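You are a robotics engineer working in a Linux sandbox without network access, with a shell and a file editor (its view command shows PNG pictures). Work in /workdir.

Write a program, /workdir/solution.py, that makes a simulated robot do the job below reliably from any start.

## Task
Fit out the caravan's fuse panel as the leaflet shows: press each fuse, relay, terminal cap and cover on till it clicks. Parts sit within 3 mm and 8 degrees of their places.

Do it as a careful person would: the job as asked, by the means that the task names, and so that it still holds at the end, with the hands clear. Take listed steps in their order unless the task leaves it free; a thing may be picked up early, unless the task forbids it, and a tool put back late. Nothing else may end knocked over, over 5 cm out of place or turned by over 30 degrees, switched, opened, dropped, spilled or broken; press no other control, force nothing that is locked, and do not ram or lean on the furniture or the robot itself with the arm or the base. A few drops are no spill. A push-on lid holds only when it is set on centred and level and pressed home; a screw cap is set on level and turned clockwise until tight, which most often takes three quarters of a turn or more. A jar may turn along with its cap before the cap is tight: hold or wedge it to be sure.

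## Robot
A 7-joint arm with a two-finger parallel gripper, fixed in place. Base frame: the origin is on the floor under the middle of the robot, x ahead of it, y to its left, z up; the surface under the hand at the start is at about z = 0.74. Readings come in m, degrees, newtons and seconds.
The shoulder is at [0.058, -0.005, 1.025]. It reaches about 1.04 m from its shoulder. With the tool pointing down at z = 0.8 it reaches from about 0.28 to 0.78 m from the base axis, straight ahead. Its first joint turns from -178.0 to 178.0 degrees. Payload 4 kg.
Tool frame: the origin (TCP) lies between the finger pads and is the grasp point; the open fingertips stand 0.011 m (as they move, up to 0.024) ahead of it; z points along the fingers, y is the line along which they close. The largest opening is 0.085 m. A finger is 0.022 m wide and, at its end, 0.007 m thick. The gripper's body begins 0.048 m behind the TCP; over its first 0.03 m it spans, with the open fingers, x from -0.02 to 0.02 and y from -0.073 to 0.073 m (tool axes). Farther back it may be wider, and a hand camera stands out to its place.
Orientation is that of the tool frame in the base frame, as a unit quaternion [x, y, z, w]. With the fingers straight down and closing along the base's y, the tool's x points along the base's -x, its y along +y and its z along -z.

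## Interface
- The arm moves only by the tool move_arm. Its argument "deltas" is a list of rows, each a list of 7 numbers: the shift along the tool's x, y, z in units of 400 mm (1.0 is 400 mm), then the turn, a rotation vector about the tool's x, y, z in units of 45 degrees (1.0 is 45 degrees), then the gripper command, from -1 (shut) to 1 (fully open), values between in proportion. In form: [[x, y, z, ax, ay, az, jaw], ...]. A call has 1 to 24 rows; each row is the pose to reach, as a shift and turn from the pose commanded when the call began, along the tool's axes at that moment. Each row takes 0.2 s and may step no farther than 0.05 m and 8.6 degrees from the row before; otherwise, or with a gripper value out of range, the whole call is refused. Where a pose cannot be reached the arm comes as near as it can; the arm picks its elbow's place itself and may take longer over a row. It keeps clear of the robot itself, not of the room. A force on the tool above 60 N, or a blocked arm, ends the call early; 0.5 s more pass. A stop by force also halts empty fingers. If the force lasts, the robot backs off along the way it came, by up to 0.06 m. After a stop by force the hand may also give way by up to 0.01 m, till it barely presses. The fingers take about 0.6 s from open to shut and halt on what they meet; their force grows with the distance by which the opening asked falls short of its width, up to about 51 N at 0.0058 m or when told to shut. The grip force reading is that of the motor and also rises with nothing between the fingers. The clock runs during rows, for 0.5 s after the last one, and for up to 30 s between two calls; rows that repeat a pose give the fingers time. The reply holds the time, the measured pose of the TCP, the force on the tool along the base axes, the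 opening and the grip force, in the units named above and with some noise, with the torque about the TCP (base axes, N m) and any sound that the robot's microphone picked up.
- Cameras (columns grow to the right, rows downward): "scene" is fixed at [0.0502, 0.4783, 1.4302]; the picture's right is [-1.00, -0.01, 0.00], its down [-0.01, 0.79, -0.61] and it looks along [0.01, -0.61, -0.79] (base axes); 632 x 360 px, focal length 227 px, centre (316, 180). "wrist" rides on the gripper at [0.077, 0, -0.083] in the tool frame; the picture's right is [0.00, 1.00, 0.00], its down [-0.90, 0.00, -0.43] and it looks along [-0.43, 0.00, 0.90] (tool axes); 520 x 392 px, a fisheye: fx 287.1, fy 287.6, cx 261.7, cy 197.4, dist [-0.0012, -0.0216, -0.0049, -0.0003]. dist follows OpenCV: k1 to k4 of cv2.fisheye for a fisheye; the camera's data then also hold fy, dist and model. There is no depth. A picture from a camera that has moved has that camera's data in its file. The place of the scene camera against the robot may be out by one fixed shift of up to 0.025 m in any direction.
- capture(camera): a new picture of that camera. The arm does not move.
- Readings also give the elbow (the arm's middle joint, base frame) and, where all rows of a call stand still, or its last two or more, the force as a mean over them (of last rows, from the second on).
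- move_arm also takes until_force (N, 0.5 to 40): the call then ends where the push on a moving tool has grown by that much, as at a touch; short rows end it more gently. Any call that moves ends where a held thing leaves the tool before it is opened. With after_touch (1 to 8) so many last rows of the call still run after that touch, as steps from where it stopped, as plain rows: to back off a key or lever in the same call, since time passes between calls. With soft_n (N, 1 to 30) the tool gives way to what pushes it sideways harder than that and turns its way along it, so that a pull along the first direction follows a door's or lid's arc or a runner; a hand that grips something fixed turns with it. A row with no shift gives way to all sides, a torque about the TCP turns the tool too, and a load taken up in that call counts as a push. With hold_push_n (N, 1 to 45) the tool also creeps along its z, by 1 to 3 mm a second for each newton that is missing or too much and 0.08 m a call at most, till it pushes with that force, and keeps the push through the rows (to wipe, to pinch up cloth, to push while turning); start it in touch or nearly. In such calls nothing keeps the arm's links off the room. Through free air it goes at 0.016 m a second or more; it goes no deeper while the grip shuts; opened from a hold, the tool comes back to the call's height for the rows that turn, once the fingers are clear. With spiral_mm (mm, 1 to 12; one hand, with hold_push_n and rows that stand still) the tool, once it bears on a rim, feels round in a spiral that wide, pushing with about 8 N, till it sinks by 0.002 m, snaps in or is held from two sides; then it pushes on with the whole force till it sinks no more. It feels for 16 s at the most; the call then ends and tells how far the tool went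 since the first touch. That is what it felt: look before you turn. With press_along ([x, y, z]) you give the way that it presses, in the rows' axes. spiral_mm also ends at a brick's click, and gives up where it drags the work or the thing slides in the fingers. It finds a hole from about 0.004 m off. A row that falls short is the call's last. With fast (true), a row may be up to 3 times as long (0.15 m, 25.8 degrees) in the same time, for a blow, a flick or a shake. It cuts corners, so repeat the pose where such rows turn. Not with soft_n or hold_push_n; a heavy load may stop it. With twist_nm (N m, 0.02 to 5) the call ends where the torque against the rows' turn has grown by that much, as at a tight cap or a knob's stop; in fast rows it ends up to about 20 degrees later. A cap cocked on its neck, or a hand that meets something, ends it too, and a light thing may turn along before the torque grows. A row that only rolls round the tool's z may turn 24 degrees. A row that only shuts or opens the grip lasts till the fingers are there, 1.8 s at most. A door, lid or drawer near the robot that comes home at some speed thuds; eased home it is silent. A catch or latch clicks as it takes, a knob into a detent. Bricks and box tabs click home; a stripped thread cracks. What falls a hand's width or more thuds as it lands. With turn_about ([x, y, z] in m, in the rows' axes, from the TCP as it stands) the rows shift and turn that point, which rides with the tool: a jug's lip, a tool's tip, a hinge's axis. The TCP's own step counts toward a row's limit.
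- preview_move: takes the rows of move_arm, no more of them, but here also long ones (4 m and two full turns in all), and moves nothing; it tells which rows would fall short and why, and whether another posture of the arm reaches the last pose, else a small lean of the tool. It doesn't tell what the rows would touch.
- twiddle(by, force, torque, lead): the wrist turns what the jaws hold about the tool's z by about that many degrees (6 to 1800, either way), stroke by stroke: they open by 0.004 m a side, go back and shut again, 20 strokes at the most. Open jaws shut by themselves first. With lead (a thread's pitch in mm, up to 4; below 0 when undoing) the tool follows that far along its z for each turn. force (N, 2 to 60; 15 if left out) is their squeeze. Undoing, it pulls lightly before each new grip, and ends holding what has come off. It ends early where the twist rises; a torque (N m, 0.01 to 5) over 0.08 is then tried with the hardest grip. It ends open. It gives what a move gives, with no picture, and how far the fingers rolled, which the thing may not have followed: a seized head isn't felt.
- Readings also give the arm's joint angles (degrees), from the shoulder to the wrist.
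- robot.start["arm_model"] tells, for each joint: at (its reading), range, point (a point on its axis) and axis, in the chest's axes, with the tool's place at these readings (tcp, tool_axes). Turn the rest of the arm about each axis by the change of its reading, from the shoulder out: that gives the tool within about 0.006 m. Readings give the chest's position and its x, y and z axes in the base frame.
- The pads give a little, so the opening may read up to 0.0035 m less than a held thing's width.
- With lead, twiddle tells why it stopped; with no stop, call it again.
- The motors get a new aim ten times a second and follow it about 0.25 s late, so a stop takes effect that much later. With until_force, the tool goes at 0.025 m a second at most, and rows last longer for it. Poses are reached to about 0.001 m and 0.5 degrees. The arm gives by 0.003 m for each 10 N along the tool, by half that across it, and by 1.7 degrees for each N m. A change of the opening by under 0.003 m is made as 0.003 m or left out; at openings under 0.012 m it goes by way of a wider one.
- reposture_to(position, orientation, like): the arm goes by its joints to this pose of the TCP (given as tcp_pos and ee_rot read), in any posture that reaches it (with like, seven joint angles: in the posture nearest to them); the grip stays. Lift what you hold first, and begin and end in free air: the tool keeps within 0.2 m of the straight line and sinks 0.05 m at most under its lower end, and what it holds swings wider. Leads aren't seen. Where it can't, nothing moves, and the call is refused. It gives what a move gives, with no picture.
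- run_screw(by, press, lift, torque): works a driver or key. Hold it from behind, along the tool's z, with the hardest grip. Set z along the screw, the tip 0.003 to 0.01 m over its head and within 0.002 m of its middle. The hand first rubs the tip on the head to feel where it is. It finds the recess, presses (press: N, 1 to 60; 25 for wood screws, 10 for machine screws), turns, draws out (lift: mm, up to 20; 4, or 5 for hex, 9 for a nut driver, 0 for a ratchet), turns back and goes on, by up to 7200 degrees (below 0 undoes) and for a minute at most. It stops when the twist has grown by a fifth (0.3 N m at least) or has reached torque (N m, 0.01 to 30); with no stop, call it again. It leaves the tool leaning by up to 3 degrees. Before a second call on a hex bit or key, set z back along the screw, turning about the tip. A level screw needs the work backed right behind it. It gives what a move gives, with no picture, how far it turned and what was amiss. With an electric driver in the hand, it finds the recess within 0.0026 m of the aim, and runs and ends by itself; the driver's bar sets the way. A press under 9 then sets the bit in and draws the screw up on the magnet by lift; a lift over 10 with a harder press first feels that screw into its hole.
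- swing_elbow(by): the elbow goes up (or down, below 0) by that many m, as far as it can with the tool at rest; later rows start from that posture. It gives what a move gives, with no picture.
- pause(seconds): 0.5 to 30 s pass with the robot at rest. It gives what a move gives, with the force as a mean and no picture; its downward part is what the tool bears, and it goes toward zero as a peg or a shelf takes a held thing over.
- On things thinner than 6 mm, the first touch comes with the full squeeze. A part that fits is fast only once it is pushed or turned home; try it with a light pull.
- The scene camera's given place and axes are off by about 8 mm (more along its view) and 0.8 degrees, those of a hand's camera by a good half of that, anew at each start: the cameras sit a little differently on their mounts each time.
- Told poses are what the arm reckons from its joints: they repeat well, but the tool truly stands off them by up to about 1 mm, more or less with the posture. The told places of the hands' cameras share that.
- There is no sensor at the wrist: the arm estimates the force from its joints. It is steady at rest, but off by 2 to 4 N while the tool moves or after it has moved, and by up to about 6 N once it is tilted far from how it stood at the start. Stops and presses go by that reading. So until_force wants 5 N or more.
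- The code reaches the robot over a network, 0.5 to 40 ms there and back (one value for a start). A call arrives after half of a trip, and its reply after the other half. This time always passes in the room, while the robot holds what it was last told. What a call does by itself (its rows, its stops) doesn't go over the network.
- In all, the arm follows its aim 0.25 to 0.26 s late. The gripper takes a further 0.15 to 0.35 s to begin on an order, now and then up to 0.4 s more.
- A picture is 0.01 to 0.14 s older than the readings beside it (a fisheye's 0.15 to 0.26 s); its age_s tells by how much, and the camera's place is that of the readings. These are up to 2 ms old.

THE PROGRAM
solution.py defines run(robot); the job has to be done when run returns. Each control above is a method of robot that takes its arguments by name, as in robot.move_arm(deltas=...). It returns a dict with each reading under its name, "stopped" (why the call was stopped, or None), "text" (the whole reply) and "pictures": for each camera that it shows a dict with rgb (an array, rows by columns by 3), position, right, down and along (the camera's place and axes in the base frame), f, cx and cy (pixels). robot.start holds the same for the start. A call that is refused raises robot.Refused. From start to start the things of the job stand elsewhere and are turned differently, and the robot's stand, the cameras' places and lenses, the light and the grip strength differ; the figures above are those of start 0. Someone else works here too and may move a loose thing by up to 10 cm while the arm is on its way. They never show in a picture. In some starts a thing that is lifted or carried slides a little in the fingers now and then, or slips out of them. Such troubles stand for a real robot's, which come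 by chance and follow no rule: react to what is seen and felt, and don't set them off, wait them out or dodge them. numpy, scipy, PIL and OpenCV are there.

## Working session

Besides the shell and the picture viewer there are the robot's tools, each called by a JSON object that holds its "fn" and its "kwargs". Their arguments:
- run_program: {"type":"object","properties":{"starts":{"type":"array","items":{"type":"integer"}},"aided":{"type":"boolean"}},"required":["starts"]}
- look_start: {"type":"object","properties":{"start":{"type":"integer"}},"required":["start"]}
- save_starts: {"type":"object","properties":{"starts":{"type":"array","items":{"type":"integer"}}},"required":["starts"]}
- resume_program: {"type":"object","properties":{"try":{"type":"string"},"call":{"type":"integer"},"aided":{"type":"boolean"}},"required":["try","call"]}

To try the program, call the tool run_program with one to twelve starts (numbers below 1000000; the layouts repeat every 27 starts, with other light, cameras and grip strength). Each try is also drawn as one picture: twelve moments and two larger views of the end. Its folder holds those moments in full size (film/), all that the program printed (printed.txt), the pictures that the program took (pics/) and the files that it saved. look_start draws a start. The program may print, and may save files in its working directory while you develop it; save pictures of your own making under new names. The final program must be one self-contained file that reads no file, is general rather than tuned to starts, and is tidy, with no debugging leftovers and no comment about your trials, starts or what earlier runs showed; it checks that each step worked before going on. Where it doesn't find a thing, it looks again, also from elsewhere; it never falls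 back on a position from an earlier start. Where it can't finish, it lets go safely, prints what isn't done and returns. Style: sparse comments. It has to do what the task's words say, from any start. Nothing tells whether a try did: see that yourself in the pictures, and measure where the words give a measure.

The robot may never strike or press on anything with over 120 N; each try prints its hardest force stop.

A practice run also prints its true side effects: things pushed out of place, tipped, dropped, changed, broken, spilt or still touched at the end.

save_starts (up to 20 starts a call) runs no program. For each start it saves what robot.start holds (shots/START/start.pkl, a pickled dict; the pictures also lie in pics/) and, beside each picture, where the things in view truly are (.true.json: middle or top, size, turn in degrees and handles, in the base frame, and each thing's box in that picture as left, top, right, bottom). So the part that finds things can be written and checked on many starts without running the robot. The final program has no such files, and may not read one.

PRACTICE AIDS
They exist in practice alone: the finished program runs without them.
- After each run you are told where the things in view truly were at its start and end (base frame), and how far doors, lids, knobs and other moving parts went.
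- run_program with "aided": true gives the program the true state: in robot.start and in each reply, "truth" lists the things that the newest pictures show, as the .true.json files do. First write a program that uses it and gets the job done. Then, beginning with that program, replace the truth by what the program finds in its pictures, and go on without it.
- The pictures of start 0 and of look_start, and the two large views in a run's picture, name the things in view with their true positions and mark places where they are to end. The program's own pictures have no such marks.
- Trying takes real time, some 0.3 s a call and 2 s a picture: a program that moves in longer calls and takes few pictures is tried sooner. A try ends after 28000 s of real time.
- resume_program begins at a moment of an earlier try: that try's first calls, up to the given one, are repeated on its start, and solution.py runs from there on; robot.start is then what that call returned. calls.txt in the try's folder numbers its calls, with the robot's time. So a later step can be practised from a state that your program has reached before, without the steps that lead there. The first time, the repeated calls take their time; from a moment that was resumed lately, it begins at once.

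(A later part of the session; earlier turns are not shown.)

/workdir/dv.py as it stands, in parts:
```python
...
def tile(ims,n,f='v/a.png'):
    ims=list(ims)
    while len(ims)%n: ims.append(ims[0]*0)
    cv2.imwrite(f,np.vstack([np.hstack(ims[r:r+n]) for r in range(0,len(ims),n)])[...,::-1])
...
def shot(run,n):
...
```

```bash
cd /workdir && cat src/50_scene.py src/20_camera.py src/25_paint.py; cat dv.py lg.py ctx.py
```

```text
SHAPES_BY_PAINT = {'white': (FUSE_HOLDER, RELAY_HOLDER), 'clear': (COVER,), 'red': (FUSE, CAP), 'orange': (FUSE,),
                   'yellow': (FUSE,), 'green': (FUSE,), 'blue': (FUSE,), 'purple': (RELAY,), 'black': (RELAY, CAP)}
PANEL_WALLS = ([box(span(x, 1), span(0, 140), (0, PANEL_TOP)) for x in (-134, 134)]
               + [box(span(0, 268), span(y, 1), (0, PANEL_TOP)) for y in (-70, 70)])


class Thing:
    def __init__(self, shape, paint, pose, score=0.0, quality=1.0, detail=0.0):
        self.shape, self.paint, self.pose = shape, paint, pose
        self.score, self.quality, self.detail = score, quality, detail
        self.fitted = False

    def __str__(self):
        return f'{self.paint} {self.shape.name}'

    def told(self): return f'{self} at {apply(self.pose, self.shape.bounds.mean(0)).round(4)} yaw {heading(-self.pose[:3, 2] if self.shape.blades else self.pose[:3, 0]):.1f} up {self.pose[2, :3].round(2)} q {self.quality:.2f} n {self.detail:.0f}'  # DBG
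    @property
    def middle(self):
        return apply(self.pose, self.shape.middle)

    @property
    def bottom(self):
        return apply(self.pose, self.shape.points)[:, 2].min()

    def clouds(self, solid=None):
        return [apply(self.pose, cloud) for cloud in (solid or self.shape).clouds]

    def as_lump(self):
        """A round stand-in, which may be gripped from any side."""
        points = apply(self.pose, self.shape.points)
        (x, y), radius = cv2.minEnclosingCircle((points[:, :2] / MM).astype(np.float32))
        disc = np.r_[circle(0, 0, radius, 0, 12), circle(0, 0, radius, np.ptp(points[:, 2]) / MM, 12)]
        return Thing(Shape('lump', [disc], spin=10), self.paint, frame([x * MM, y * MM, self.bottom]))


class Scene:
    """What is known of the table: the panel, the leaflet, the holders and the parts."""

    def __init__(self, panel, views):
        self.panel, self.table = panel, panel[2, 3]
        self.things = []
        points = grid(panel[:3, 3], 0.2, 0.005).reshape(-1, 3)
        points = points[box_distance(PANEL_BODY, apply(inverse(panel), points)) > 0.04]
        colours = np.concatenate([sample(view.rgb, view.project(points[view.shows(points)])) for view in views])
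        self.gains = TABLE_RGB / np.median(colours[colours[:, 0] > 1.2 * colours[:, 2]], axis=0)
        for view in views:
            self.paint(view)
        self.edge = self.find_table_edge(views)
        self.find_leaflet(views)

    def paint(self, view):
        view.paints = paint_maps(view.rgb * self.gains)

    def find_table_edge(self, views):
        points = grid(self.panel[:3, 3], 0.9, 0.01)
        shown = [view.shows(points) for view in views]
        wood = sum(seen * sample(view.paints['table'], view.project(points)) for view, seen in zip(views, shown))
        wood = cv2.morphologyEx((wood > 0.6 * sum(shown) + 0.1).astype(np.uint8), cv2.MORPH_OPEN, np.ones((5, 5)))
        labels = cv2.connectedComponents(wood)[1]
        return cv2.convexHull(points[labels == np.bincount(labels[wood > 0]).argmax()][:, :2].astype(np.float32))

    def inside(self, point):
        """How far a place lies inside the table's edge."""
        return cv2.pointPolygonTest(self.edge, (float(point[0]), float(point[1])), True)

    def over_panel(self, point):
        return box_distance(PANEL_BODY, apply(inverse(self.panel), [*point[:2], self.table + MM])) < 0

    def find_leaflet(self, views):
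        starts = np.array([self.panel @ frame([x, y, 0], turn(z=yaw))
                           for x in (-0.25, 0, 0.25) for y in (0.28, 0.4) for yaw in (-15, 15)])
        room = apply(self.panel, box_skin(box((-500, 500), (150, 550), (0, 270)), 0.05))
        views = sorted(views, key=lambda view: -view.shows(room).sum())[:4]
        evidence = [Evidence(view, 'white', self.unknown(view, 'white'), room) for view in views]

        def score(poses):
            return sum(each.total(LEAFLET.body, poses) for each in evidence)

        poses, scores = climb(score, starts, LEAFLET.middle, np.array([50, 30, 0, 0, 0, 8]), 4, 20)
        poses, scores = climb(score, poses[[scores.argmax()]], LEAFLET.middle, np.array([15, 15, 0, 0, 0, 3]), 10, 40)
        if scores[0] > 0:
            self.things.append(Thing(LEAFLET, 'white', poses[0]))

    def unknown(self, view, paint, but=None, on_panel=False):
        """The pixels that say nothing about a thing of this paint, since something known may account for them."""
        if paint in ('white', 'clear', 'metal') or not on_panel:
            boxes = [PANEL_BODY] + PANEL_TABS + PANEL_BLOCKS + PANEL_POSTS
        else:
            boxes = PANEL_POSTS + (PANEL_WALLS + PANEL_TABS + PANEL_BLOCKS) * (paint == 'black')
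        clouds = [box_skin(b, 0.03) for b in boxes] + [shape for shape, colour in PANEL_PRINT if colour == paint]
        clouds = [apply(self.panel, cloud) for cloud in clouds]
        for thing in self.things:
            if thing is not but:
                grey = {thing.paint, paint} <= {'white', 'clear', 'metal', 'black'}
                if thing.paint == paint or thing.shape is LEAFLET or grey:
                    clouds += thing.clouds()
                elif paint == 'metal' and thing.shape.blades:
                    clouds += thing.clouds(thing.shape.blades)
        return view.covered(clouds, 2)

    def supports(self, view, pixel, height):
        """The spots on the table, the panel or a holder on which a thing seen at this pixel could lie."""
        tops = [(self.panel, b) for b in [PANEL_BODY] + PANEL_BLOCKS]
        tops += [(thing.pose, thing.shape.core) for thing in self.things if thing.paint == 'white' and thing.shape is not LEAFLET]
        spots = []
        for pose, b in [(None, np.zeros((2, 3)))] + tops:
            spot = view.on_level(pixel, self.table + b[1, 2] + height) - height * UP
            if pose is None:
                if self.inside(spot) > 0.02 and not self.over_panel(spot):
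                    spots.append(spot)
            elif box_distance(b, apply(inverse(pose), spot)) < 0.002:
                spots.append(spot)
        return spots

    def witnesses(self, views, shape, place):
        """The few pictures that show a place best."""
        probes = place + 0.5 * shape.radius * np.array([bearing(a) for a in range(0, 360, 45)] + [np.zeros(3)])
        worth = [view.shows(probes).mean() * max(unit(view.eye - place)[2] - 0.4, 0) / np.sum((view.eye - place) ** 2)
                 for view in views]
        return [views[i] for i in np.argsort(worth)[::-1][:3] if worth[i] > 0.1 * max(worth)]

    def judge(self, shape, paint, views, place, but=None):
        """Two functions of poses: the pictures' score for a thing there, and the Thing that one pose amounts to."""
        around = place + block(*[span(0, 2.2 * shape.radius / MM + 12)] * 2, (-15, 25))
        body = [Evidence(view, paint, self.unknown(view, paint, but, self.over_panel(place)), around) for view in views]
        blades = [Evidence(view, 'metal', self.unknown(view, 'metal', but), around) for view in views if shape.blades]

        def score(poses):
            return (sum(each.total(shape.opaque, poses) for each in body)
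                    + 0.7 * sum(each.total(shape.blades, poses) for each in blades))

        def verdict(pose):
            grown = pose @ frame(-0.4 * shape.opaque.points.mean(0), 1.4 * np.eye(3))
            (votes, votes_grown), (area, area_grown) = (
                sum(each.total(shape.opaque, np.array([pose, grown]), which) for each in body) for which in (0, 1))
            halo = (votes_grown - votes) / max(area_grown - area, 1)
            whole = min(shape.opaque.area(view, pose) for view in views)
            quality = (votes / max(area, 1) - 2 * max(halo, 0)) if area > 0.4 * whole else np.nan
            return Thing(shape, paint, pose, score(pose[None])[0], quality, area)

        return score, verdict

    def fit(self, shape, paint, views, spot, but=None):
        """The pose of a thing that lies near a spot, from the pictures that show it."""
        views = self.witnesses(views, shape, spot)
        if not views:
            return None
        score, verdict = self.judge(shape, paint, views, spot, but)
        starts = np.array([shape.resting(up, yaw, spot) for up in shape.ups
                           for yaw in range(0, 360 if shape.blades or up[0] else 180, 30)])
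        reach = 0.2 * shape.radius / MM + 1
        rough, scores = climb(score, starts, shape.middle, np.array([reach, reach, 0, 0, 0, 10]), 4, 20)
        usual = rough[:, 2, :3] @ shape.ups[0] > 0.9
        rough = rough[[*np.argsort(-scores + 1e9 * ~usual)[:3], *np.argsort(-scores + 1e9 * usual)[:2]]]
        poses, scores = climb(score, rough, shape.middle, np.array([reach / 3, reach / 3, 0, 0, 0, 4]), 9, 40)
        usual = poses[:, 2, :3] @ shape.ups[0] > 0.9
        thing = verdict(poses[np.argmax(scores + 0.05 * np.abs(scores) * usual)])
        if len(views) > 1 and thing.quality < 0.85 and paint != 'white':
            tilt = min(12, 0.25 / shape.radius)
            poses, scores = climb(score, rough, shape.middle, np.array([2, 2, 3, tilt, tilt, tilt]), 14, 60)
            leaning = verdict(poses[scores.argmax()])
            if leaning.score > thing.score + 0.08 * thing.detail and -0.005 < leaning.bottom - spot[2] < 0.016:
                return leaning
        return thing

    def refit(self, thing, views):
        """The thing as new pictures show it near its known place."""
        score, verdict = self.judge(thing.shape, thing.paint, views, np.array([*thing.middle[:2], thing.bottom]), thing)
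        spread = np.array([1.5, 1.5, 0, 0, 0, min(4, 0.07 / thing.shape.radius)])
        return verdict(climb(score, thing.pose[None], thing.shape.middle, spread, 9, 40)[0][0])

    def loose(self, shape=None, paint=None):
        return [thing for thing in self.things if thing.paint != 'white' and not thing.fitted
                and shape in (None, thing.shape) and paint in (None, thing.paint)]

    def update(self, views, spot, radius):
        """Takes the things around a spot anew from the pictures."""
        for thing in list(self.things):
            if np.linalg.norm((thing.middle - spot)[:2]) < radius and not thing.fitted and thing.shape is not LEAFLET:
                if thing.paint == 'white' or (thing.paint == 'clear' and self.over_panel(thing.middle)):
                    gone = self.refit(thing, views).quality < 0.3
                else:
                    gone = any(view.shows(thing.middle) for view in views)
                if gone:
                    self.things.remove(thing)
        self.detect(views, spot, radius + 0.025)

    def add(self, new):
        self.things = [thing for thing in self.things if thing.fitted or thing.paint != new.paint
                       or np.linalg.norm(thing.middle - new.middle) > 0.5 * new.shape.radius] + [new]

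    def detect(self, views, around=np.zeros(3), radius=np.inf):
        """Adds the things that the pictures show and that aren't known yet."""
        for paint, shapes in SHAPES_BY_PAINT.items():
            least = 0.25 * min(np.prod(np.sort(np.ptp(shape.core, axis=0))[::2]) for shape in shapes)
            blobs = []
            for view in views:
                mask = (view.paints[paint] * view.clear > 0.5) & ~self.unknown(view, paint, on_panel=True)
                mask = cv2.morphologyEx(mask.astype(np.uint8), cv2.MORPH_OPEN, np.ones((3, 3)))
                _, _, stats, pixels = cv2.connectedComponentsWithStats(mask)
                for count, pixel in zip(stats[1:, 4], pixels[1:]):
                    place = view.on_level(pixel, self.table + 0.01)
                    distance = np.linalg.norm(place - view.eye)
                    if (least < count * (distance / view.focal[0]) ** 2 < 60 * least and distance < 0.7
                            and np.linalg.norm((place - around)[:2]) < radius):
                        blobs.append((count, view, pixel))
            tried = []
            for _, view, pixel in sorted(blobs, key=lambda blob: -blob[0]):
                spots = self.supports(view, pixel, 0.5 * np.ptp(shapes[0].core, axis=0).min())
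                if not spots or self.unknown(view, paint, on_panel=True)[round(pixel[1]), round(pixel[0])]:
                    continue
                if sum(np.linalg.norm(spots[0] - spot) < 0.01 for spot in tried) < 2:
                    tried.append(spots[0])
                    found = [self.fit(shape, paint, views, spot) for shape in shapes for spot in spots]
                    found = [thing for thing in found if thing and thing.quality > 0.45 and thing.detail > 80]
                    if found:
                        self.add(max(found, key=lambda thing: thing.score))
                        log('   seen', self.things[-1].told())  # DBG
                    else: log('    rejected', paint, spots[0])  # DBG
CAMERA_PLACE, CAMERA_AXIS = np.array([0.077, 0, -0.083]), unit([-0.43, 0, 0.9])


class View:
    """A wrist picture with the camera's place, corrected by how the camera sits on its mount."""

    def __init__(self, picture, tool, opening, mount):
        self.rgb = picture['rgb'].astype(np.float32)
        self.focal = np.array([picture['f'], picture.get('fy', picture['f'])])
        self.centre = np.array([picture['cx'], picture['cy']])
        self.dist = np.array(picture['dist'])
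        axes = np.array([picture['right'], picture['down'], picture['along']]).T
        self.told = frame(picture['position'], Rotation.from_matrix(axes).as_matrix())
        self.tool, self.opening = tool, opening
        self.remount(mount)

    def remount(self, mount):
        self.pose = nudged(self.told, mount)
        self.eye = self.pose[:3, 3]
        height, width = self.rgb.shape[:2]
        rows, columns = np.mgrid[:height, :width]
        self.lens = np.hypot(columns - self.centre[0], rows - self.centre[1]) < 0.97 * self.focal[0]
        self.lens[:2] = self.lens[-2:] = self.lens[:, :2] = self.lens[:, -2:] = False
        hand = [apply(self.tool, box_skin(b, 0.012)) for b in finger_boxes(self.opening) + HAND_BOXES[:1]]
        self.clear = (self.lens & ~self.covered(hand, 2 if np.any(mount) else 15)).astype(np.float32)

    def covered(self, clouds, margin):
        """The pixels that convex point clouds cover, with a margin."""
        mask = np.zeros(self.rgb.shape[:2], np.uint8)
        for points in clouds:
            points = points[angle_between(points - self.eye, self.pose[:3, 2]) < 80]
            if len(points) > 2:
                outline = cv2.convexHull(self.project(points).astype(np.float32))
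                cv2.fillConvexPoly(mask, np.round(outline * 8).astype(np.int32), 1, shift=3)
        return cv2.dilate(mask, cv2.getStructuringElement(cv2.MORPH_ELLIPSE, (2 * margin + 1,) * 2)) > 0

    def project(self, points, pose=None):
        pose = self.pose if pose is None else pose
        local = (points - pose[:3, 3]) @ pose[:3, :3]
        radius = np.hypot(local[..., 0], local[..., 1]) + 1e-12
        theta = np.minimum(np.arctan2(radius, local[..., 2]), 1.45)
        bent = theta * np.polyval([*self.dist[::-1], 1], theta * theta)
        return local[..., :2] * (bent / radius)[..., None] * self.focal + self.centre

    def rays(self, pixels):
        xy = (np.asarray(pixels, float) - self.centre) / self.focal
        bent = np.linalg.norm(xy, axis=-1, keepdims=True) + 1e-12
        theta = bent
        for _ in range(6):
            theta = bent / np.polyval([*self.dist[::-1], 1], theta * theta)
        return np.concatenate([xy / bent * np.sin(theta), np.cos(theta)], -1) @ self.pose[:3, :3].T

    def on_level(self, pixels, z):
        rays = self.rays(pixels)
        return self.eye + rays * (z - self.eye[2]) / np.minimum(rays[..., 2:], -1e-3)

    def shows(self, points):
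        return sample(self.clear, self.project(points)) > 0.99


def sample(image, pixels, mode=cv2.INTER_LINEAR):
    count = pixels.size // 2
    flat = np.zeros((count // 512 + 1, 512, 2), np.float32)
    flat.reshape(-1, 2)[:count] = pixels.reshape(-1, 2)
    values = cv2.remap(image, flat, None, mode, borderMode=cv2.BORDER_REPLICATE)
    return values.reshape(-1, *image.shape[2:])[:count].reshape(pixels.shape[:-1] + image.shape[2:])


def grid(middle, half, pitch):
    """Level points around a middle; columns run along x and rows along y."""
    steps = np.arange(-round(half / pitch), round(half / pitch) + 1) * pitch
    x, y = np.meshgrid(steps, steps)
    return np.stack([x, y, 0 * x], -1) + middle


def find_edges(view, points, tangents, reach, darker=None):
    """Searches across each model edge for the picture's edge. Returns pixels, normals and contrasts."""
    pixels = view.project(points)
    along = unit(view.project(points + 0.2 * MM * tangents) - pixels)
    normals = along[:, ::-1] * [1, -1]
    if darker is not None:
        normals *= np.sign(np.sum(normals * (view.project(points + 0.2 * MM * darker) - pixels), -1, keepdims=True))
    offsets = np.arange(-reach - 1, reach + 1.01, 0.5)
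    line = pixels[:, None] + offsets[:, None] * normals[:, None]
    profile = sum(sample(view.rgb, line + k * along[:, None], cv2.INTER_CUBIC) for k in (-1, 0, 1)) / 3
    slope = profile[:, 2:] - profile[:, :-2]
    strength = np.linalg.norm(slope, axis=-1) if darker is None else np.maximum(-slope.sum(-1), 0)
    before, here, after = strength[:, :-2], strength[:, 1:-1], strength[:, 2:]
    peaks = (here >= before) & (here >= after)
    best = np.argmax(peaks * np.sqrt(here) * np.exp(-(offsets[2:-2] / (reach + 0.5)) ** 2), 1)
    pick = np.arange(len(best)), best
    offset = offsets[2:-2][best] + 0.25 * (before - after)[pick] / np.minimum((before - 2 * here + after)[pick], -1e-6)
    return pixels + np.clip(offset, -reach, reach)[:, None] * normals, normals, here[pick] * peaks[pick]


def soften(errors, scale):
    """Residuals whose squares grow only logarithmically, so that stray edges count little."""
    return np.sign(errors) * scale * np.sqrt(np.log1p((errors / scale) ** 2))
TABLE_RGB = np.array([150, 119, 96], np.float32)
HUES = {'red': (-2, 0.32), 'orange': (32, 0.36), 'yellow': (70, 0.38),
        'green': (138, 0.14), 'blue': (-116, 0.15), 'purple': (-65, 0.16)}


def ramp(values, zero, one):
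    return np.clip((values - zero) / (one - zero), 0, 1)


def paint_maps(rgb):
    """For each paint, how surely each pixel has it. The picture is balanced so that the table has TABLE_RGB."""
    red, green, blue = cv2.split(cv2.GaussianBlur(rgb, (0, 0), 0.6))
    light = np.maximum(np.maximum(red, green), blue)
    a, b = (red - green) / (np.minimum(light, 150) + 30), (green - blue) / (np.minimum(light, 150) + 30)
    strengths = [a * np.cos(np.radians(hue)).item() + b * np.sin(np.radians(hue)).item() for hue, _ in HUES.values()]
    strongest = np.maximum.reduce(strengths)
    maps = {colour: ramp(strength, least - 0.07, least + 0.07) * (strength >= strongest)
            for (colour, (_, least)), strength in zip(HUES.items(), strengths)}
    plain = 1 - np.maximum.reduce(list(maps.values()))
    warmth = cv2.GaussianBlur((0.8 * (red - green) + 0.6 * (green - blue)) / (light + 30), (0, 0), 0.6)
    neutral = plain * ramp(warmth, 0.185, 0.125)
    dark, bright = ramp(light + 300 * warmth, 135, 110), ramp(light - 600 * warmth, 125, 155)
    maps['black'] = np.minimum(dark, plain * ramp(warmth, 0.15, 0.09))
    maps['metal'] = neutral * (1 - dark) * ramp(light, 75, 105) * ramp(b, -0.1, -0.05) * ramp(a, -0.1, -0.05)
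    maps['white'] = maps['metal'] * bright
    maps['clear'] = maps['metal']
    maps['table'] = (plain - neutral) * ramp(light, 225, 205) * ramp(np.abs(0.6 * a - 0.8 * b), 0.12, 0.07)
    return maps
from lib import *
import glob,sys
SETS=sorted(glob.glob('runs/01[56]_*/survey.pkl'))
def load(f):
    D=pickle.load(open(f,'rb')); mount,pan=pickle.load(open(f.replace('survey','cal'),'rb'))
    V=[View(d['picture'],d['tool'],d['opening'],mount) for d in D]; th={}
    for d in D:
        tr=d['truth']; tr=tr['things'] if isinstance(tr,dict) else tr
        for t in tr or []: th[(t['name'],tuple(t['centre']))]=t
    return V,pan,list(th.values())
def crop(v,p,half,out,img=None):
    c=v.project(np.array(p)); s=out/(2*half); M=np.array([[s,0,out/2-0.5-s*c[0]],[0,s,out/2-0.5-s*c[1]]])
    return cv2.warpAffine(v.rgb if img is None else img,M,(out,out),flags=cv2.INTER_CUBIC).clip(0,255).astype(np.uint8),M
def tile(ims,n,f='v/a.png'):
    ims=list(ims)
    while len(ims)%n: ims.append(ims[0]*0)
    cv2.imwrite(f,np.vstack([np.hstack(ims[r:r+n]) for r in range(0,len(ims),n)])[...,::-1])
def best_views(V,p):
    p=np.array(p); return sorted([v for v in V if v.shows(p+np.array([[0,0,0],[.012,0,0],[-.012,0,0],[0,.012,0],[0,-.012,0]])).all()],key=lambda v:np.linalg.norm(v.eye-p)**3/(v.eye[2]-0.74))
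SH={s.name:s for s in (FUSE,RELAY,CAP,COVER,FUSE_HOLDER,RELAY_HOLDER,LEAFLET)}
def shot(run,n):
    pic,tool,op,mount,sc=pickle.load(open(glob.glob(f'runs/{run}*')[0]+f'/p{n:03d}.pkl','rb'))
    v=View(pic,tool,op,mount); S=None
    if sc:
        S=Scene.__new__(Scene); S.panel,S.gains,S.edge,th=sc; S.table=S.panel[2,3]; S.things=[]
        for name,paint,pose,fitted in th:
            t=Thing(SH[name],paint,pose); t.fitted=fitted; S.things.append(t)
        S.paint(v)
    return v,S
def draw(im,v,t,M=np.eye(2,3),col=(0,255,0)):
    for solid in (t.shape.body,t.shape.blades):
        if solid:
            _,a,d=solid.outline(v,t.pose[None])
            for p,q in zip(a,a+d): cv2.line(im,tuple(np.round((M@[*p,1])*8).astype(int)),tuple(np.round((M@[*q,1])*8).astype(int)),col,1,cv2.LINE_AA,3)
    return im
import sys,glob,re
# summary of a run: python3 lg.py 019 [start] [-v]
a=[x for x in sys.argv[1:] if x[0]!='-']
for d in sorted(glob.glob(f'runs/{a[0]}_start'+(a[1] if len(a)>1 else '*'))):
    L=open(d+'/log.txt').read().splitlines(); n=sum(l.startswith('  END') and not l.endswith('clicks 0') for l in L)
    tl=[l for l in L if re.match(r'    t\d',l)][-1].split()[0]
    print(d,'clicked',n,tl,'|',open(d+'/printed.txt').read().strip().splitlines()[-1][:100])
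    for i,l in enumerate(L):
        if 'TROUBLE' in l or (l.startswith('  END') and l.endswith('clicks 0')) or 'missed by' in l or 'grasp lump' in l: print('    ',i+1,l.strip()[:120])
import sys,re
# ctx.py run start line before after [-t]
r,s,n,b,a=sys.argv[1:6]; n,b,a=int(n),int(b),int(a)
L=[(i+1,l) for i,l in enumerate(open(f'runs/{r}_start{s}/log.txt').read().splitlines())]
keep=lambda l:not re.search('rejected|ended early|^   held' + ('' if '-t' in sys.argv else '|^    t\\d|missed by')+('' if '-p' in sys.argv else '|picture'),l)
B=[x for x in L[:n] if keep(x[1])][-b:]; A=[x for x in L[n:] if keep(x[1])][:a]
for i,l in B+A: print(re.sub(r'\s+',' ',l).replace('clear fuse ','')[:165])
```

```bash
cd /workdir && cat src/30_panel.py; ls runs | tail -15; ls runs/019_start17 | head -20
```

```text
# Panel axes: x along the fuse rows toward the relays, y toward the printed title, z up from the table.
PANEL_TOP, BLOCK_TOP, SOCKET_TOP, POST_TOP = 28.3, 35.5, 39.0, 47.0
FUSE_XS, ROW_YS, RELAY_YS = (-108, -82, -56, -30, -4), (30, -30), (44, 0, -44)
RELAY_X, POST_X = 52, 108
LABEL_RGB = {'red': (205, 50, 50), 'orange': (240, 125, 45), 'yellow': (240, 195, 45), 'green': (65, 150, 70),
             'blue': (55, 100, 185), 'purple': (130, 80, 170), 'black': (60, 60, 62)}
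ROW_COLOURS = (('red', 'orange', 'blue', 'red', 'yellow'), ('blue', 'green', 'orange', 'yellow', 'red'))
RELAY_COLOURS, CAP_COLOURS = ('black', 'purple', 'black'), ('red', 'black')
PANEL_BODY = box(span(0, 268), span(0, 140), (0, PANEL_TOP))
PANEL_TABS = [box(span(x, 16), span(0, 18), (0, 4)) for x in (-142, 142)]
PANEL_BLOCKS = ([box(span(-56, 130), span(y, 25), (PANEL_TOP, BLOCK_TOP)) for y in ROW_YS]
                + [box(span(RELAY_X, 17), span(y, 24), (PANEL_TOP, SOCKET_TOP)) for y in RELAY_YS])
PANEL_POSTS = [box(span(POST_X, 12), span(y, 12), (PANEL_TOP, POST_TOP)) for y in ROW_YS]


def rectangle(x, y, width, height, z):
    return np.array([[x + i * width / 2, y + j * height / 2, z] for i, j in ((-1, -1), (1, -1), (1, 1), (-1, 1))]) * MM


def circle(x, y, radius, z, n=24):
    return np.array([[x, y, z] + radius * bearing(a) for a in np.arange(n) * 360 / n]) * MM


PANEL_PRINT = ([(rectangle(x, y - 21, 22, 11, PANEL_TOP), colour)
                for y, row in zip(ROW_YS, ROW_COLOURS) for x, colour in zip(FUSE_XS, row)]
               + [(rectangle(RELAY_X + 20, y, 13, 28, PANEL_TOP), colour) for y, colour in zip(RELAY_YS, RELAY_COLOURS)]
               + [(circle(POST_X, y, 15, PANEL_TOP), colour) for y, colour in zip(ROW_YS, CAP_COLOURS)])


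def outline_points(polygons, pitch=3 * MM):
    points, tangents = [], []
    for polygon in polygons:
        for a, b in zip(polygon, np.roll(polygon, -1, 0)):
            n = max(1, int(np.linalg.norm(b - a) / pitch))
            points += [a + (b - a) * (k + 1) / (n + 1) for k in range(n)]
            tangents += [unit(b - a)] * n
    return np.array(points), np.array(tangents)


PRINT_POINTS, PRINT_TANGENTS = outline_points([polygon for polygon, _ in PANEL_PRINT])


def panel_template(yaw, pitch):
    """The panel from above on a table-coloured ground, and the mask of the panel with a rim."""
    size, fine = 2 * round(0.17 / pitch) + 1, 3
    image, mask = np.full((size * fine, size * fine, 3), (160, 115, 85), np.uint8), np.zeros((size, size), np.uint8)

    def pixels(polygon, scale):
        return np.round((((polygon @ turn(z=yaw).T)[:, :2] / pitch + size / 2) * scale - 0.5) * 16).astype(np.int32)

    cv2.fillConvexPoly(mask, pixels(rectangle(0, 0, 288, 160, 0), 1), 1, shift=4)
    cv2.fillConvexPoly(image, pixels(rectangle(0, 0, 268, 140, 0), fine), (225, 220, 215), shift=4)
    for polygon, colour in PANEL_PRINT + [(corners(b)[[0, 4, 6, 2]], 'black') for b in PANEL_BLOCKS]:
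        cv2.fillConvexPoly(image, pixels(polygon, fine), LABEL_RGB[colour], shift=4)
    return cv2.resize(image, (size, size), interpolation=cv2.INTER_AREA).astype(np.float32), mask.astype(np.float32)


def match_template(view, middle, half, pitch, yaws, template, least_seen=0.45):
    """Best correlation of a level template with the picture, over places and yaws: score, place and yaw."""
    points = grid(middle, half, pitch)
    pixels = view.project(points)
    seen = (sample(view.clear, pixels) > 0.99).astype(np.float32)
    blur = max(0.4, 0.4 * pitch * view.focal[0] / np.linalg.norm(view.eye - middle))
    image = sample(cv2.GaussianBlur(view.rgb, (0, 0), blur), pixels).min(-1) * seen
    best = -1.0, None, None

    def slide(a, b):
        return cv2.matchTemplate(a, b, cv2.TM_CCORR)

    for yaw in yaws:
        pattern, mask = template(yaw, pitch)
        pattern = pattern.min(-1) * mask
        n = np.maximum(slide(seen, mask), 1)
        sum_image, sum_pattern = slide(image, mask), slide(seen, pattern)
        spread = (np.maximum(slide(image * image, mask) - sum_image ** 2 / n, 50 * n)
                  * np.maximum(slide(seen, pattern * pattern) - sum_pattern ** 2 / n, 50 * n))
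        share = n / mask.sum()
        score = (slide(image, pattern) - sum_image * sum_pattern / n) / np.sqrt(spread)
        score *= (share > least_seen) * (0.8 + 0.2 * share)
        row, column = np.unravel_index(score.argmax(), score.shape)
        if score[row, column] > best[0]:
            best = score[row, column], points[row + len(mask) // 2, column + len(mask) // 2], yaw
    return best


def spot_panel(view, table, near=None):
    """The panel's pose as one picture shows it, or None."""
    z = table + PANEL_TOP * MM
    if near is None:
        middle = view.on_level(view.centre, z)
        score, place, yaw = match_template(view, middle, 0.65, 5 * MM, np.arange(0, 360, 6), panel_template)
        if score < 0.4:
            return None
    else:
        place, yaw = np.array([*near[:2, 3], z]), heading(near[:3, 0])
    score, place, yaw = match_template(view, place, 0.2, 1.5 * MM, yaw + np.arange(-4, 4.1), panel_template, 0.3)
    return frame([*place[:2], table], turn(z=yaw)) if score > 0.5 else None


def print_edges(view, panel, reach):
    """Model points on the outlines of the panel's labels, with the picture's edges that belong to them."""
    eye = apply(inverse(panel), view.eye)
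    points = apply(panel, PRINT_POINTS)
    good = view.shows(points) & (angle_between(view.eye - points, UP) < 68)
    for b in PANEL_BLOCKS + PANEL_POSTS:
        good &= ~box_blocks(b, PRINT_POINTS, eye, -0.9 * MM)
    tangents = PRINT_TANGENTS[good] @ panel[:3, :3].T
    pixels, normals, contrast = find_edges(view, points[good], tangents, reach, np.cross(UP, tangents))
    return PRINT_POINTS[good][contrast > 25], pixels[contrast > 25], normals[contrast > 25]


def refine_panel(view, panel, reaches=(4, 2, 1.5), slack=(2, 2, 2, 0.1, 0.1, 0.3)):
    """The label edges that one picture shows once the panel's pose is fitted to it; None if too few fit."""
    start, step = panel, np.zeros(6)
    for reach in reaches:
        edges = points, pixels, normals = print_edges(view, panel, reach)
        if len(points) < 40:
            return None

        def errors(step):
            return np.sum((view.project(apply(nudged(start, step), points)) - pixels) * normals, 1)

        step = least_squares(lambda s: np.r_[soften(errors(s), reach / 4), 0.5 * s / slack], step).x
        panel = nudged(start, step)
    return edges if np.mean(np.abs(errors(step)) < 0.8) > 0.7 else None


def calibrate(views, edges, panel, mount):
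    """Fits the camera's seat on its mount and the panel's place to the label edges of several pictures."""
    def unpack(x):
        return x[:6], nudged(panel, [*x[6:8], 0, 0, 0, x[8]]), x[9], x[10:].reshape(-1, 6)

    def residuals(x):
        seat, pose, spread, sway = unpack(x)
        errors = [np.sum((view.project(apply(nudged(pose, off), points), nudged(view.told, seat)) - pixels) * normals, 1)
                  for view, (points, pixels, normals), off in zip(views, edges, sway)]
        return np.r_[soften(np.concatenate(errors) - spread, 0.5) / 0.6,
                     (sway / [0.4, 0.4, 0.4, 0.04, 0.04, 0.04]).ravel(), seat / [6, 6, 6, 0.6, 0.6, 0.6]]

    fit = least_squares(residuals, np.r_[mount, np.zeros(4 + 6 * len(views))])
    log('    calibrated', np.round(fit.x[:10], 2), np.round(fit.x[10:].reshape(-1, 6)[:, :3], 1).tolist(), np.median(np.abs(fit.fun)))  # DBG
    return unpack(fit.x)[:2]
017_start29
017_start36
018_start0
019_start14
019_start15
019_start16
019_start17
019_start18
019_start19
019_start20
019_start21
019_start22
019_start23
019_start24
019_start25
calls.txt
film
film.png
log.txt
p001.pkl
p002.pkl
p003.pkl
p004.pkl
p005.pkl
p006.pkl
p007.pkl
p008.pkl
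p009.pkl
p010.pkl
p011.pkl
p012.pkl
p013.pkl
p014.pkl
p015.pkl
p016.pkl
```

```bash
cd /workdir && python3 lg.py 019 17; python3 lg.py 019 15; grep -n "SEAT cover" runs/019_start17/log.txt
```

```text
runs/019_start17 clicked 16 t1237.0 | Not done: cover of the front row
     689 TROUBLE yellow fuse in place 4 of the front row the fingers did not close on it squarely
     922 missed by [-53.5 -28.4   0.3] [-0.2 -0.3 19.3]
     923 TROUBLE purple relay in socket 2 the part slipped out of the fingers
     1027 missed by [-421.6  -17.7    0.2] [ -0.6   0.  116. ]
     1028 TROUBLE black relay in socket 3 the part slipped out of the fingers
     1291 TROUBLE cover of the back row there is no free way
     1295 TROUBLE cover of the back row the part slipped out of the fingers
     1297 TROUBLE cover of the back row there is no free way
     1300 missed by [-6.1  2.  11.6] [0.3 0.4 0. ]
     1394 TROUBLE cover of the front row the fingers did not close on it squarely
     1418 TROUBLE cover of the front row the fingers did not close on it squarely
     1439 TROUBLE cover of the front row the fingers did not close on it squarely
     1459 TROUBLE cover of the front row the fingers did not close on it squarely
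     1472 TROUBLE cover of the front row it does not lie where it was expected
     1493 TROUBLE cover of the front row the fingers did not close on it squarely
     1513 TROUBLE cover of the front row the fingers did not close on it squarely
     1526 TROUBLE cover of the front row it does not lie where it was expected
     1539 TROUBLE cover of the front row it does not lie where it was expected
     1552 TROUBLE cover of the front row it does not lie where it was expected
     1565 TROUBLE cover of the front row it does not lie where it was expected
     1578 TROUBLE cover of the front row it does not lie where it was expected
     1591 TROUBLE cover of the front row it does not lie where it was expected
     1604 TROUBLE cover of the front row it does not lie where it was expected
     1608 missed by [ 4.1 -1.8  6.2] [-0.2 -0.5  0. ]
runs/019_start15 clicked 16 t1251.7 | Not done: cover of the front row
     419 grasp lump to stage cost 3.7 axis 1 lean 24 roll -125 [ 0.7985 -0.1952  0.7664] 0.03529 True
     428 TROUBLE blue fuse in place 1 of the front row the fingers did not close on it squarely
     445 missed by [-1.2 -1.1 -2.7] [ 0.  -0.3 -0. ]
     454 missed by [-56.8 -31.3  10. ] [-0.8  1.7 27.4]
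     455 TROUBLE blue fuse in place 1 of the front row the part slipped out of the fingers
     1015 TROUBLE black relay in socket 3 the part slipped out of the fingers
     1230 missed by [-0.1 -2.7 -2. ] [ 0.3 -0.1  0.1]
     1232 missed by [-1.   3.   2.2] [-0.1 -0.1  0. ]
     1233 TROUBLE cover of the front row the arm did not get through
     1236 missed by [ 1.8 -2.8 -2.2] [ 0.2 -0.  -0. ]
     1238 missed by [-1.1  2.2  2.3] [-0.1  0.   0.1]
     1239 TROUBLE cover of the front row the arm did not get through
     1254 missed by [ 1.3 -2.4 -2.7] [ 0.  -0.1  0.1]
     1261 missed by [-1.7  2.2  2.7] [-0.1  0.  -0. ]
     1262 TROUBLE cover of the front row the fingers did not close on it squarely
     1277 TROUBLE cover of the front row it does not lie where it was expected
     1293 TROUBLE cover of the front row it does not lie where it was expected
     1309 TROUBLE cover of the front row it does not lie where it was expected
     1325 TROUBLE cover of the front row it does not lie where it was expected
     1341 TROUBLE cover of the front row it does not lie where it was expected
     1357 TROUBLE cover of the front row it does not lie where it was expected
     1373 TROUBLE cover of the front row it does not lie where it was expected
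     1389 TROUBLE cover of the front row it does not lie where it was expected
     1405 TROUBLE cover of the front row it does not lie where it was expected
     1421 TROUBLE cover of the front row it does not lie where it was expected
     1437 TROUBLE cover of the front row it does not lie where it was expected
1273:SEAT cover of the back row 920.9
1373:SEAT cover of the front row 1004
```

```bash
cd /workdir && python3 ctx.py 019 17 1273 1 150 -t -p | cut -c1-170
```

```text
SEAT cover of the back row 920.9
 t921.7 [0.5191, 0.1427, 0.8441] F[-0.6, -0.5, -1.2] w0.0 g43.2 q[32, 37, 24, 97, -19, 50, -90] 
 t925.6 [0.7076, 0.4388, 0.8464] F[0.7, -0.3, -1.1] w0.0853 g0.1 q[32, 63, -7, 42, 6, 55, 0] 
 t926.6 [0.708, 0.4388, 0.7956] F[0.4, 0.6, 0.7] w0.0853 g0.1 q[32, 66, -7, 45, 7, 49, 0] 
 picture 106
 t928.6 [0.6666, 0.4941, 0.7953] F[0.9, 0.2, -1.5] w0.0853 g0.1 q[38, 66, -5, 46, 7, 49, -6] 
 picture 107
 seen cover at [0.7194 0.491 0.7525] yaw 171.3 up [0. 0. 1.] q 0.97 n 27091
 t931.0 [0.666, 0.495, 0.8091] F[0.4, 0.4, -1.0] w0.0853 g0.1 q[38, 65, -5, 45, 7, 50, -6] 
 t933.0 [0.675, 0.4979, 0.8277] F[-1.3, -1.7, -0.3] w0.0412 g0.1 q[49, 72, 14, 25, 7, 69, -57] 
 picture 108
 refit cover at [0.719 0.4909 0.7525] yaw 171.3 up [0. 0. 1.] q 0.97 n 9181 moved [-0.4272 -0.078 0. ]
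 grasp fuse cover direct cost 4.5 axis 1 lean 24 roll -47 [0.6927 0.4949 0.778 ] 0.041 False
 t934.4 [0.6926, 0.4963, 0.8111] F[0.0, -1.2, 0.0] w0.0412 g0.1 q[47, 77, 14, 18, 6, 71, -56] 
 t936.6 [0.693, 0.4941, 0.7774] F[-1.4, -1.4, 0.7] w0.0412 g0.1 q[47, 78, 14, 22, 7, 67, -56] 
 height at grasp -0.6197
 t937.5 [0.6931, 0.4941, 0.7775] F[-1.3, -1.3, 0.6] w0.0307 g21.2 q[47, 78, 14, 22, 7, 66, -56] 
 TROUBLE cover of the back row there is no free way
 t939.4 [0.6926, 0.4943, 0.8029] F[-0.9, -1.0, -2.5] w0.0307 g20.2 q[47, 77, 14, 20, 6, 69, -56] 
 t941.0 [0.6929, 0.4941, 0.8583] F[0.6, -1.4, -1.2] w0.0267 g0.2 q[46, 76, 13, 10, 6, 79, -53] stopped in row 2: the held thing left the tool; the commanded pose is 
 TROUBLE cover of the back row the part slipped out of the fingers
 t942.2 [0.6921, 0.4934, 0.883] F[0.9, -0.3, -2.0] w0.0267 g0.0 q[45, 78, 15, 2, 4, 86, -52] 
 TROUBLE cover of the back row there is no free way
 t943.6 [0.6915, 0.4919, 0.8952] F[0.2, -1.1, -1.8] w0.0267 g0.0 q[46, 77, 17, 2, 2, 86, -52] 
 missed by [-6.1 2. 11.6] [0.3 0.4 0. ]
 t948.3 [0.139, 0.3537, 0.9601] F[-0.7, 0.1, -1.9] w0.0853 g0.0 q[66, 7, -14, 118, 5, 46, -14] 
 picture 109
 t950.6 [0.2341, 0.5963, 0.9699] F[-0.8, -0.4, 0.7] w0.0853 g0.0 q[70, 29, -8, 89, 12, 35, -16] 
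 picture 110
 t952.9 [0.441, 0.4642, 0.9696] F[-1.2, 0.7, -2.5] w0.0853 g0.0 q[49, 26, -4, 94, 7, 32, -11] 
 picture 111
 t955.2 [0.2612, 0.275, 0.9591] F[-0.6, 0.8, -0.8] w0.0853 g0.1 q[48, 4, -7, 121, 3, 45, -11] 
 picture 112
 t957.1 [0.3454, 0.1576, 0.9597] F[0.3, 0.4, -2.4] w0.0853 g0.2 q[34, 2, 4, 123, 1, 45, -5] 
 picture 113
 t959.5 [0.5825, 0.2661, 0.97] F[-1.1, -0.6, -2.7] w0.0853 g0.0 q[33, 24, 7, 98, -3, 30, 0] 
 picture 114
 t961.8 [0.6396, 0.0282, 0.97] F[-1.1, 0.5, -0.8] w0.0853 g0.0 q[10, 24, 10, 98, -9, 31, 8] 
 picture 115
 t964.3 [0.3793, 0.0173, 0.9595] F[0.2, -0.4, -0.2] w0.0853 g0.0 q[14, 1, 11, 124, 0, 44, 0] 
 picture 116
 t966.1 [0.3579, -0.127, 0.9605] F[1.2, -0.1, -0.2] w0.0853 g0.1 q[0, 1, 24, 124, -2, 45, 7] 
 picture 117
 t968.5 [0.6037, -0.2135, 0.9702] F[-0.8, -0.4, -0.9] w0.0853 g0.0 q[-7, 25, 21, 98, -21, 32, 20] 
 picture 118
 seen cover at [0.5937 0.5464 0.7525] yaw 99.0 up [0. 0. 1.] q 0.96 n 5268
 seen cover at [0.7162 0.5147 0.7525] yaw 175.7 up [0. 0. 1.] q 0.88 n 3351
 t974.5 [0.5929, 0.4948, 0.7951] F[0.3, -0.4, -0.6] w0.0853 g0.0 q[45, 57, 6, 65, -10, 38, 10] 
 picture 119
 t975.9 [0.5416, 0.5427, 0.7961] F[-0.7, -0.9, -0.2] w0.0853 g0.0 q[53, 57, 9, 65, -10, 38, 3] 
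 picture 120
 seen cover at [0.5946 0.5467 0.7525] yaw 99.1 up [0. 0. 1.] q 0.97 n 27596
 t977.7 [0.5421, 0.5431, 0.8102] F[-0.6, 0.3, -0.6] w0.0853 g0.1 q[53, 56, 9, 65, -9, 40, 2] 
 t981.6 [0.5987, 0.5201, 0.8277] F[0.8, 1.3, 1.4] w0.0409 g0.0 q[41, 66, 20, 42, -43, 68, -101] 
 picture 121
 refit cover at [0.5958 0.5439 0.7525] yaw 99.0 up [0. 0. 1.] q 0.94 n 8463 moved [ 1.2447 -2.8485 0. ]
 grasp fuse cover direct cost 1.5 axis 1 lean 24 roll -126 [0.5973 0.5344 0.775 ] 0.041 False
 t983.1 [0.5973, 0.5344, 0.8056] F[0.3, 1.4, 0.0] w0.0409 g0.2 q[42, 69, 19, 39, -43, 68, -102] 
 t985.2 [0.5979, 0.5347, 0.7752] F[-0.2, 1.8, 1.1] w0.0409 g0.1 q[42, 71, 19, 40, -44, 65, -100] 
 height at grasp 0.1803
 t986.5 [0.5979, 0.5347, 0.7752] F[-0.2, 1.7, 1.0] w0.0307 g21.5 q[42, 71, 19, 40, -44, 65, -100] 
 t987.9 [0.5978, 0.5336, 0.8882] F[0.9, 1.1, 0.4] w0.0307 g20.8 q[42, 65, 22, 33, -43, 77, -107] 
 t990.2 [0.5797, 0.2971, 0.8879] F[-0.3, 0.6, -1.6] w0.0307 g20.5 q[30, 43, 22, 81, -45, 60, -81] 
 t991.3 [0.5797, 0.2979, 0.8222] F[-0.5, 0.9, 0.5] w0.0307 g21.8 q[29, 48, 19, 84, -49, 53, -75] 
 picture 122
 t993.4 [0.5803, 0.2981, 0.8099] F[-1.9, 0.4, 1.3] w0.0307 g21.5 q[29, 49, 18, 84, -49, 52, -74] stopped in row 5: the force on the tool changed by as much as was as
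 touched -0.7986 over the mouth [-0.5 0.6 6.4]
 t994.1 [0.5796, 0.2973, 0.81] F[-1.8, 0.5, 3.8] w0.0307 g21.6 q[28, 49, 18, 84, -49, 52, -75] 
 slide [0. 0. 0.] [ 0.3 -0.1 6.5]
 t994.8 [0.5792, 0.297, 0.81] F[1.3, 1.8, 1.2] w0.0307 g21.8 q[28, 49, 18, 85, -49, 52, -74] 
 slide [-0. -1.3 0. ] [ 0.6 -0.5 6.5]
 t995.6 [0.5793, 0.2971, 0.8097] F[-1.0, 1.5, 2.9] w0.0307 g21.7 q[29, 49, 18, 84, -49, 52, -75] 
 slide [0. 0. 0.] [ 0.5 -0.4 6.2]
 t996.3 [0.5794, 0.2971, 0.8097] F[-1.1, 1.4, 3.3] w0.0307 g20.9 q[29, 49, 18, 84, -49, 52, -75] 
 slide [0. 1.3 0. ] [ 0.5 -0.3 6.2]
 t997.0 [0.5794, 0.2971, 0.8097] F[-1.0, 1.3, 3.3] w0.0307 g20.8 q[29, 49, 18, 84, -49, 52, -75] 
 slide [0. 0. 0.] [ 0.5 -0.3 6.2]
 t997.8 [0.5793, 0.297, 0.8097] F[-1.0, 3.1, 4.1] w0.0307 g20.7 q[29, 49, 18, 84, -49, 52, -74] 
 slide [1.3 0. 0. ] [ 0.6 -0.4 6.2]
 t998.5 [0.5792, 0.294, 0.8071] F[0.6, 2.9, 0.6] w0.0307 g21.6 q[28, 49, 18, 85, -49, 52, -74] 
 slide [2.6 0. 0. ] [ 3.6 -0.5 3.6]
 t999.2 [0.5794, 0.295, 0.8053] F[1.7, 0.7, 1.3] w0.0307 g21.7 q[28, 49, 18, 85, -49, 52, -74] 
 slide [1.3 0. 0. ] [ 2.6 -0.3 1.8]
 t999.9 [0.5792, 0.2947, 0.8042] F[1.5, 0.7, 5.9] w0.0307 g21.7 q[28, 50, 18, 85, -50, 51, -73] 
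 press [ 0.4 -0.2 0.7] [1.5 0.7 5.9]
 t1000.6 [0.5791, 0.2946, 0.8039] F[2.5, 0.7, 8.8] w0.0307 g21.3 q[28, 49, 17, 85, -50, 51, -72] 
 press [ 0.5 -0.3 0.4] [2.5 0.7 8.8]
 t1001.4 [0.5796, 0.294, 0.8029] F[1.6, 0.4, 10.4] w0.0307 g21.4 q[27, 50, 17, 85, -50, 51, -72] snap 
 press [ 1.1 0.2 -0.6] [ 1.6 0.4 10.4]
 t1002.3 [0.5796, 0.2941, 0.803] F[0.9, -0.3, 0.2] w0.0307 g21.2 q[28, 50, 18, 85, -50, 51, -73] 
 t1003.4 [0.5789, 0.2953, 0.8029] F[-1.3, 1.7, -0.7] w0.0391 g0.1 q[28, 50, 18, 85, -50, 51, -73] 
 t1004.5 [0.5789, 0.2951, 0.84] F[0.2, 0.7, -1.8] w0.0391 g0.1 q[29, 46, 19, 84, -47, 55, -77] 
 END cover of the back row height 0 clicks 1
SEAT cover of the front row 1004
 t1005.5 [0.5792, 0.2946, 0.8459] F[-0.1, 0.7, -1.7] w0.0391 g0.0 q[29, 46, 19, 84, -47, 55, -77] 
 t1009.5 [0.7067, 0.4626, 0.8446] F[-0.6, -0.6, -1.0] w0.0853 g0.2 q[37, 65, 7, 36, -9, 59, 6] 
 t1010.6 [0.707, 0.4626, 0.7948] F[0.1, 0.7, 0.5] w0.0853 g0.1 q[37, 68, 7, 40, -9, 53, 7] 
 picture 123
 t1011.9 [0.6641, 0.5173, 0.7949] F[-1.1, 0.6, 0.5] w0.0853 g0.0 q[44, 68, 11, 40, -11, 53, 1] 
 picture 124
 seen cover at [0.7157 0.5189 0.7549] yaw 175.4 up [-0. -0.47 0.88] q 0.93 n 24543
 t1013.6 [0.6642, 0.5179, 0.8093] F[-1.1, 0.8, 0.0] w0.0853 g0.1 q[44, 68, 11, 38, -11, 55, 1] 
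 t1015.5 [0.6992, 0.4894, 0.8302] F[0.0, 2.1, -2.0] w0.0409 g0.0 q[34, 63, 6, 50, -28, 43, -23] 
 t1016.3 [0.6992, 0.4891, 0.8247] F[0.3, 1.3, -1.5] w0.0409 g0.0 q[34, 63, 5, 50, -28, 42, -23] 
 picture 125
 refit cover at [0.7164 0.5169 0.7549] yaw 175.7 up [-0. -0.47 0.88] q 0.98 n 8830 moved [ 0.7697 -2.0279 0. ]
 grasp fuse cover to stage cost 2.0 axis 1 lean 30 roll -45 [0.7108 0.5072 0.7734] 0.041 False
 t1017.8 [0.7108, 0.5072, 0.8165] F[0.4, 0.8, -0.1] w0.0409 g0.1 q[35, 67, 7, 42, -28, 47, -26] 
 t1020.5 [0.711, 0.507, 0.774] F[0.3, 0.1, 0.2] w0.0409 g0.0 q[34, 70, 6, 43, -28, 43, -24] 
 height at grasp 0.6052
 t1021.6 [0.711, 0.507, 0.7738] F[0.8, 0.7, 0.0] w0.0267 g0.4 q[34, 70, 6, 43, -28, 43, -24] 
 t1022.8 [0.7113, 0.5074, 0.7748] F[1.3, 1.2, 0.6] w0.0409 g0.0 q[34, 70, 6, 43, -28, 43, -24] 
 t1023.9 [0.7109, 0.5072, 0.8035] F[-0.7, -0.2, -0.3] w0.0409 g0.0 q[34, 68, 6, 42, -28, 46, -25] 
 TROUBLE cover of the front row the fingers did not close on it squarely
 t1025.0 [0.7108, 0.5076, 0.8289] F[-0.5, 0.4, -0.9] w0.0409 g0.0 q[35, 66, 7, 41, -27, 48, -27] 
 t1025.7 [0.7107, 0.5075, 0.8292] F[-0.3, 0.5, -0.7] w0.0409 g0.2 q[35, 66, 7, 41, -27, 48, -27] 
 t1027.7 [0.7067, 0.4673, 0.8096] F[1.2, 2.2, 0.3] w0.0853 g0.1 q[38, 68, 8, 38, -10, 55, 7] 
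 t1028.5 [0.7066, 0.4669, 0.7957] F[0.5, 1.1, 0.7] w0.0853 g0.1 q[38, 68, 8, 39, -10, 53, 7] 
 picture 126
 t1029.5 [0.7074, 0.4675, 0.7991] F[-0.3, 0.2, 0.4] w0.0853 g0.0 q[38, 68, 8, 39, -10, 54, 7] 
 t1030.6 [0.663, 0.5225, 0.7983] F[-0.7, -0.6, 1.3] w0.0853 g0.1 q[44, 68, 10, 39, -9, 54, 0] 
 t1031.3 [0.6639, 0.5219, 0.7955] F[-0.3, -0.5, 1.7] w0.0853 g0.0 q[44, 68, 10, 39, -10, 53, 1] 
 picture 127
 seen cover at [0.7157 0.502 0.7525] yaw -1.9 up [0. 0. 1.] q 0.74 n 25076
 t1033.4 [0.6642, 0.522, 0.8094] F[0.0, 1.3, 1.0] w0.0853 g0.1 q[44, 68, 10, 38, -9, 55, 0] 
 t1035.1 [0.6834, 0.5032, 0.8278] F[-1.1, -1.1, -1.8] w0.0409 g0.2 q[51, 72, 26, 27, -7, 66, -46] 
 picture 128
 refit cover at [0.716 0.5041 0.7525] yaw -2.3 up [0. 0. 1.] q 0.70 n 8380 moved [0.3566 2.0955 0. ]
 grasp fuse cover direct cost 3.6 axis 1 lean 24 roll -41 [0.6984 0.5048 0.775 ] 0.041 False
 t1036.7 [0.6979, 0.5044, 0.8066] F[0.7, -0.5, -1.2] w0.0409 g0.1 q[49, 77, 26, 20, -7, 68, -46] 
 t1038.9 [0.6986, 0.5049, 0.7752] F[0.3, -0.7, -0.9] w0.0409 g0.1 q[49, 79, 25, 21, -7, 64, -47] 
 height at grasp 0.1803
 t1040.0 [0.6986, 0.505, 0.7753] F[0.2, -0.7, -1.1] w0.0267 g0.0 q[49, 79, 25, 22, -7, 64, -47] 
 t1041.1 [0.6986, 0.505, 0.7753] F[0.1, -0.7, -1.2] w0.0409 g0.0 q[49, 79, 25, 22, -7, 64, -47] 
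 t1042.2 [0.6986, 0.505, 0.8047] F[-0.6, -1.8, -0.9] w0.0409 g0.1 q[48, 77, 25, 20, -7, 68, -47] 
 TROUBLE cover of the front row the fingers did not close on it squarely
 t1043.2 [0.6988, 0.5046, 0.8298] F[-0.3, -0.8, -1.7] w0.0409 g0.0 q[48, 76, 25, 17, -7, 71, -46] 
 t1044.9 [0.6633, 0.5069, 0.8107] F[-0.5, -0.8, -1.4] w0.0853 g0.1 q[44, 66, 11, 43, -12, 52, 2] 
 t1045.8 [0.6638, 0.5058, 0.7961] F[0.4, 0.7, -1.3] w0.0853 g0.0 q[44, 66, 11, 43, -12, 51, 2] 
 picture 129
 t1047.2 [0.706, 0.4508, 0.7954] F[-1.5, -0.1, -0.5] w0.0853 g0.0 q[37, 66, 9, 44, -12, 51, 9] 
 picture 130
 seen cover at [0.7144 0.5041 0.7525] yaw 177.2 up [0. 0. 1.] q 0.78 n 26676
 t1049.0 [0.7061, 0.4506, 0.8082] F[-0.9, 0.8, -2.6] w0.0853 g0.0 q[37, 66, 9, 43, -12, 52, 8] 
 t1050.8 [0.6686, 0.5053, 0.8309] F[0.2, -0.4, -1.3] w0.0415 g0.0 q[53, 71, 29, 31, -10, 64, -47] 
 picture 131
 refit cover at [0.7164 0.505 0.7525] yaw 177.6 up [0. 0. 1.] q 0.68 n 9109 moved [2.011 0.8678 0. ]
 grasp fuse cover direct cost 4.7 axis 1 lean 24 roll 139 [0.6968 0.5058 0.778 ] 0.041 False
 t1056.9 [0.6786, 0.5063, 0.8319] F[1.4, -0.1, -1.8] w0.0415 g0.2 q[46, 72, 2, 26, 17, 67, 127] 
 t1057.8 [0.6966, 0.5061, 0.8094] F[-0.2, -2.0, -1.7] w0.0415 g0.0 q[45, 77, 2, 18, 17, 69, 129] 
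 t1059.9 [0.6965, 0.5063, 0.7778] F[0.9, -1.2, -0.4] w0.0415 g0.0 q[45, 78, 2, 20, 17, 66, 128] 
```

```bash
cd /workdir && cat > e15.py <<'E'
from dv import *
ims=[]
for n in (106,107,123,124,125,126):
    v,S=shot('019_start17',n); ims.append(v.rgb.clip(0,255).astype(np.uint8))
tile(ims,3)
E
python3 e15.py; cat runs/019_start17/printed.txt | tail -5; ls runs/019_start17 | grep -v pkl
```

```text
cover of the front row: it does not lie where it was expected
cover of the front row: it does not lie where it was expected
cover of the front row: it does not lie where it was expected
cover of the front row: it does not lie where it was expected
Not done: cover of the front row
calls.txt
film
film.png
log.txt
pics
printed.txt
solution.py
```

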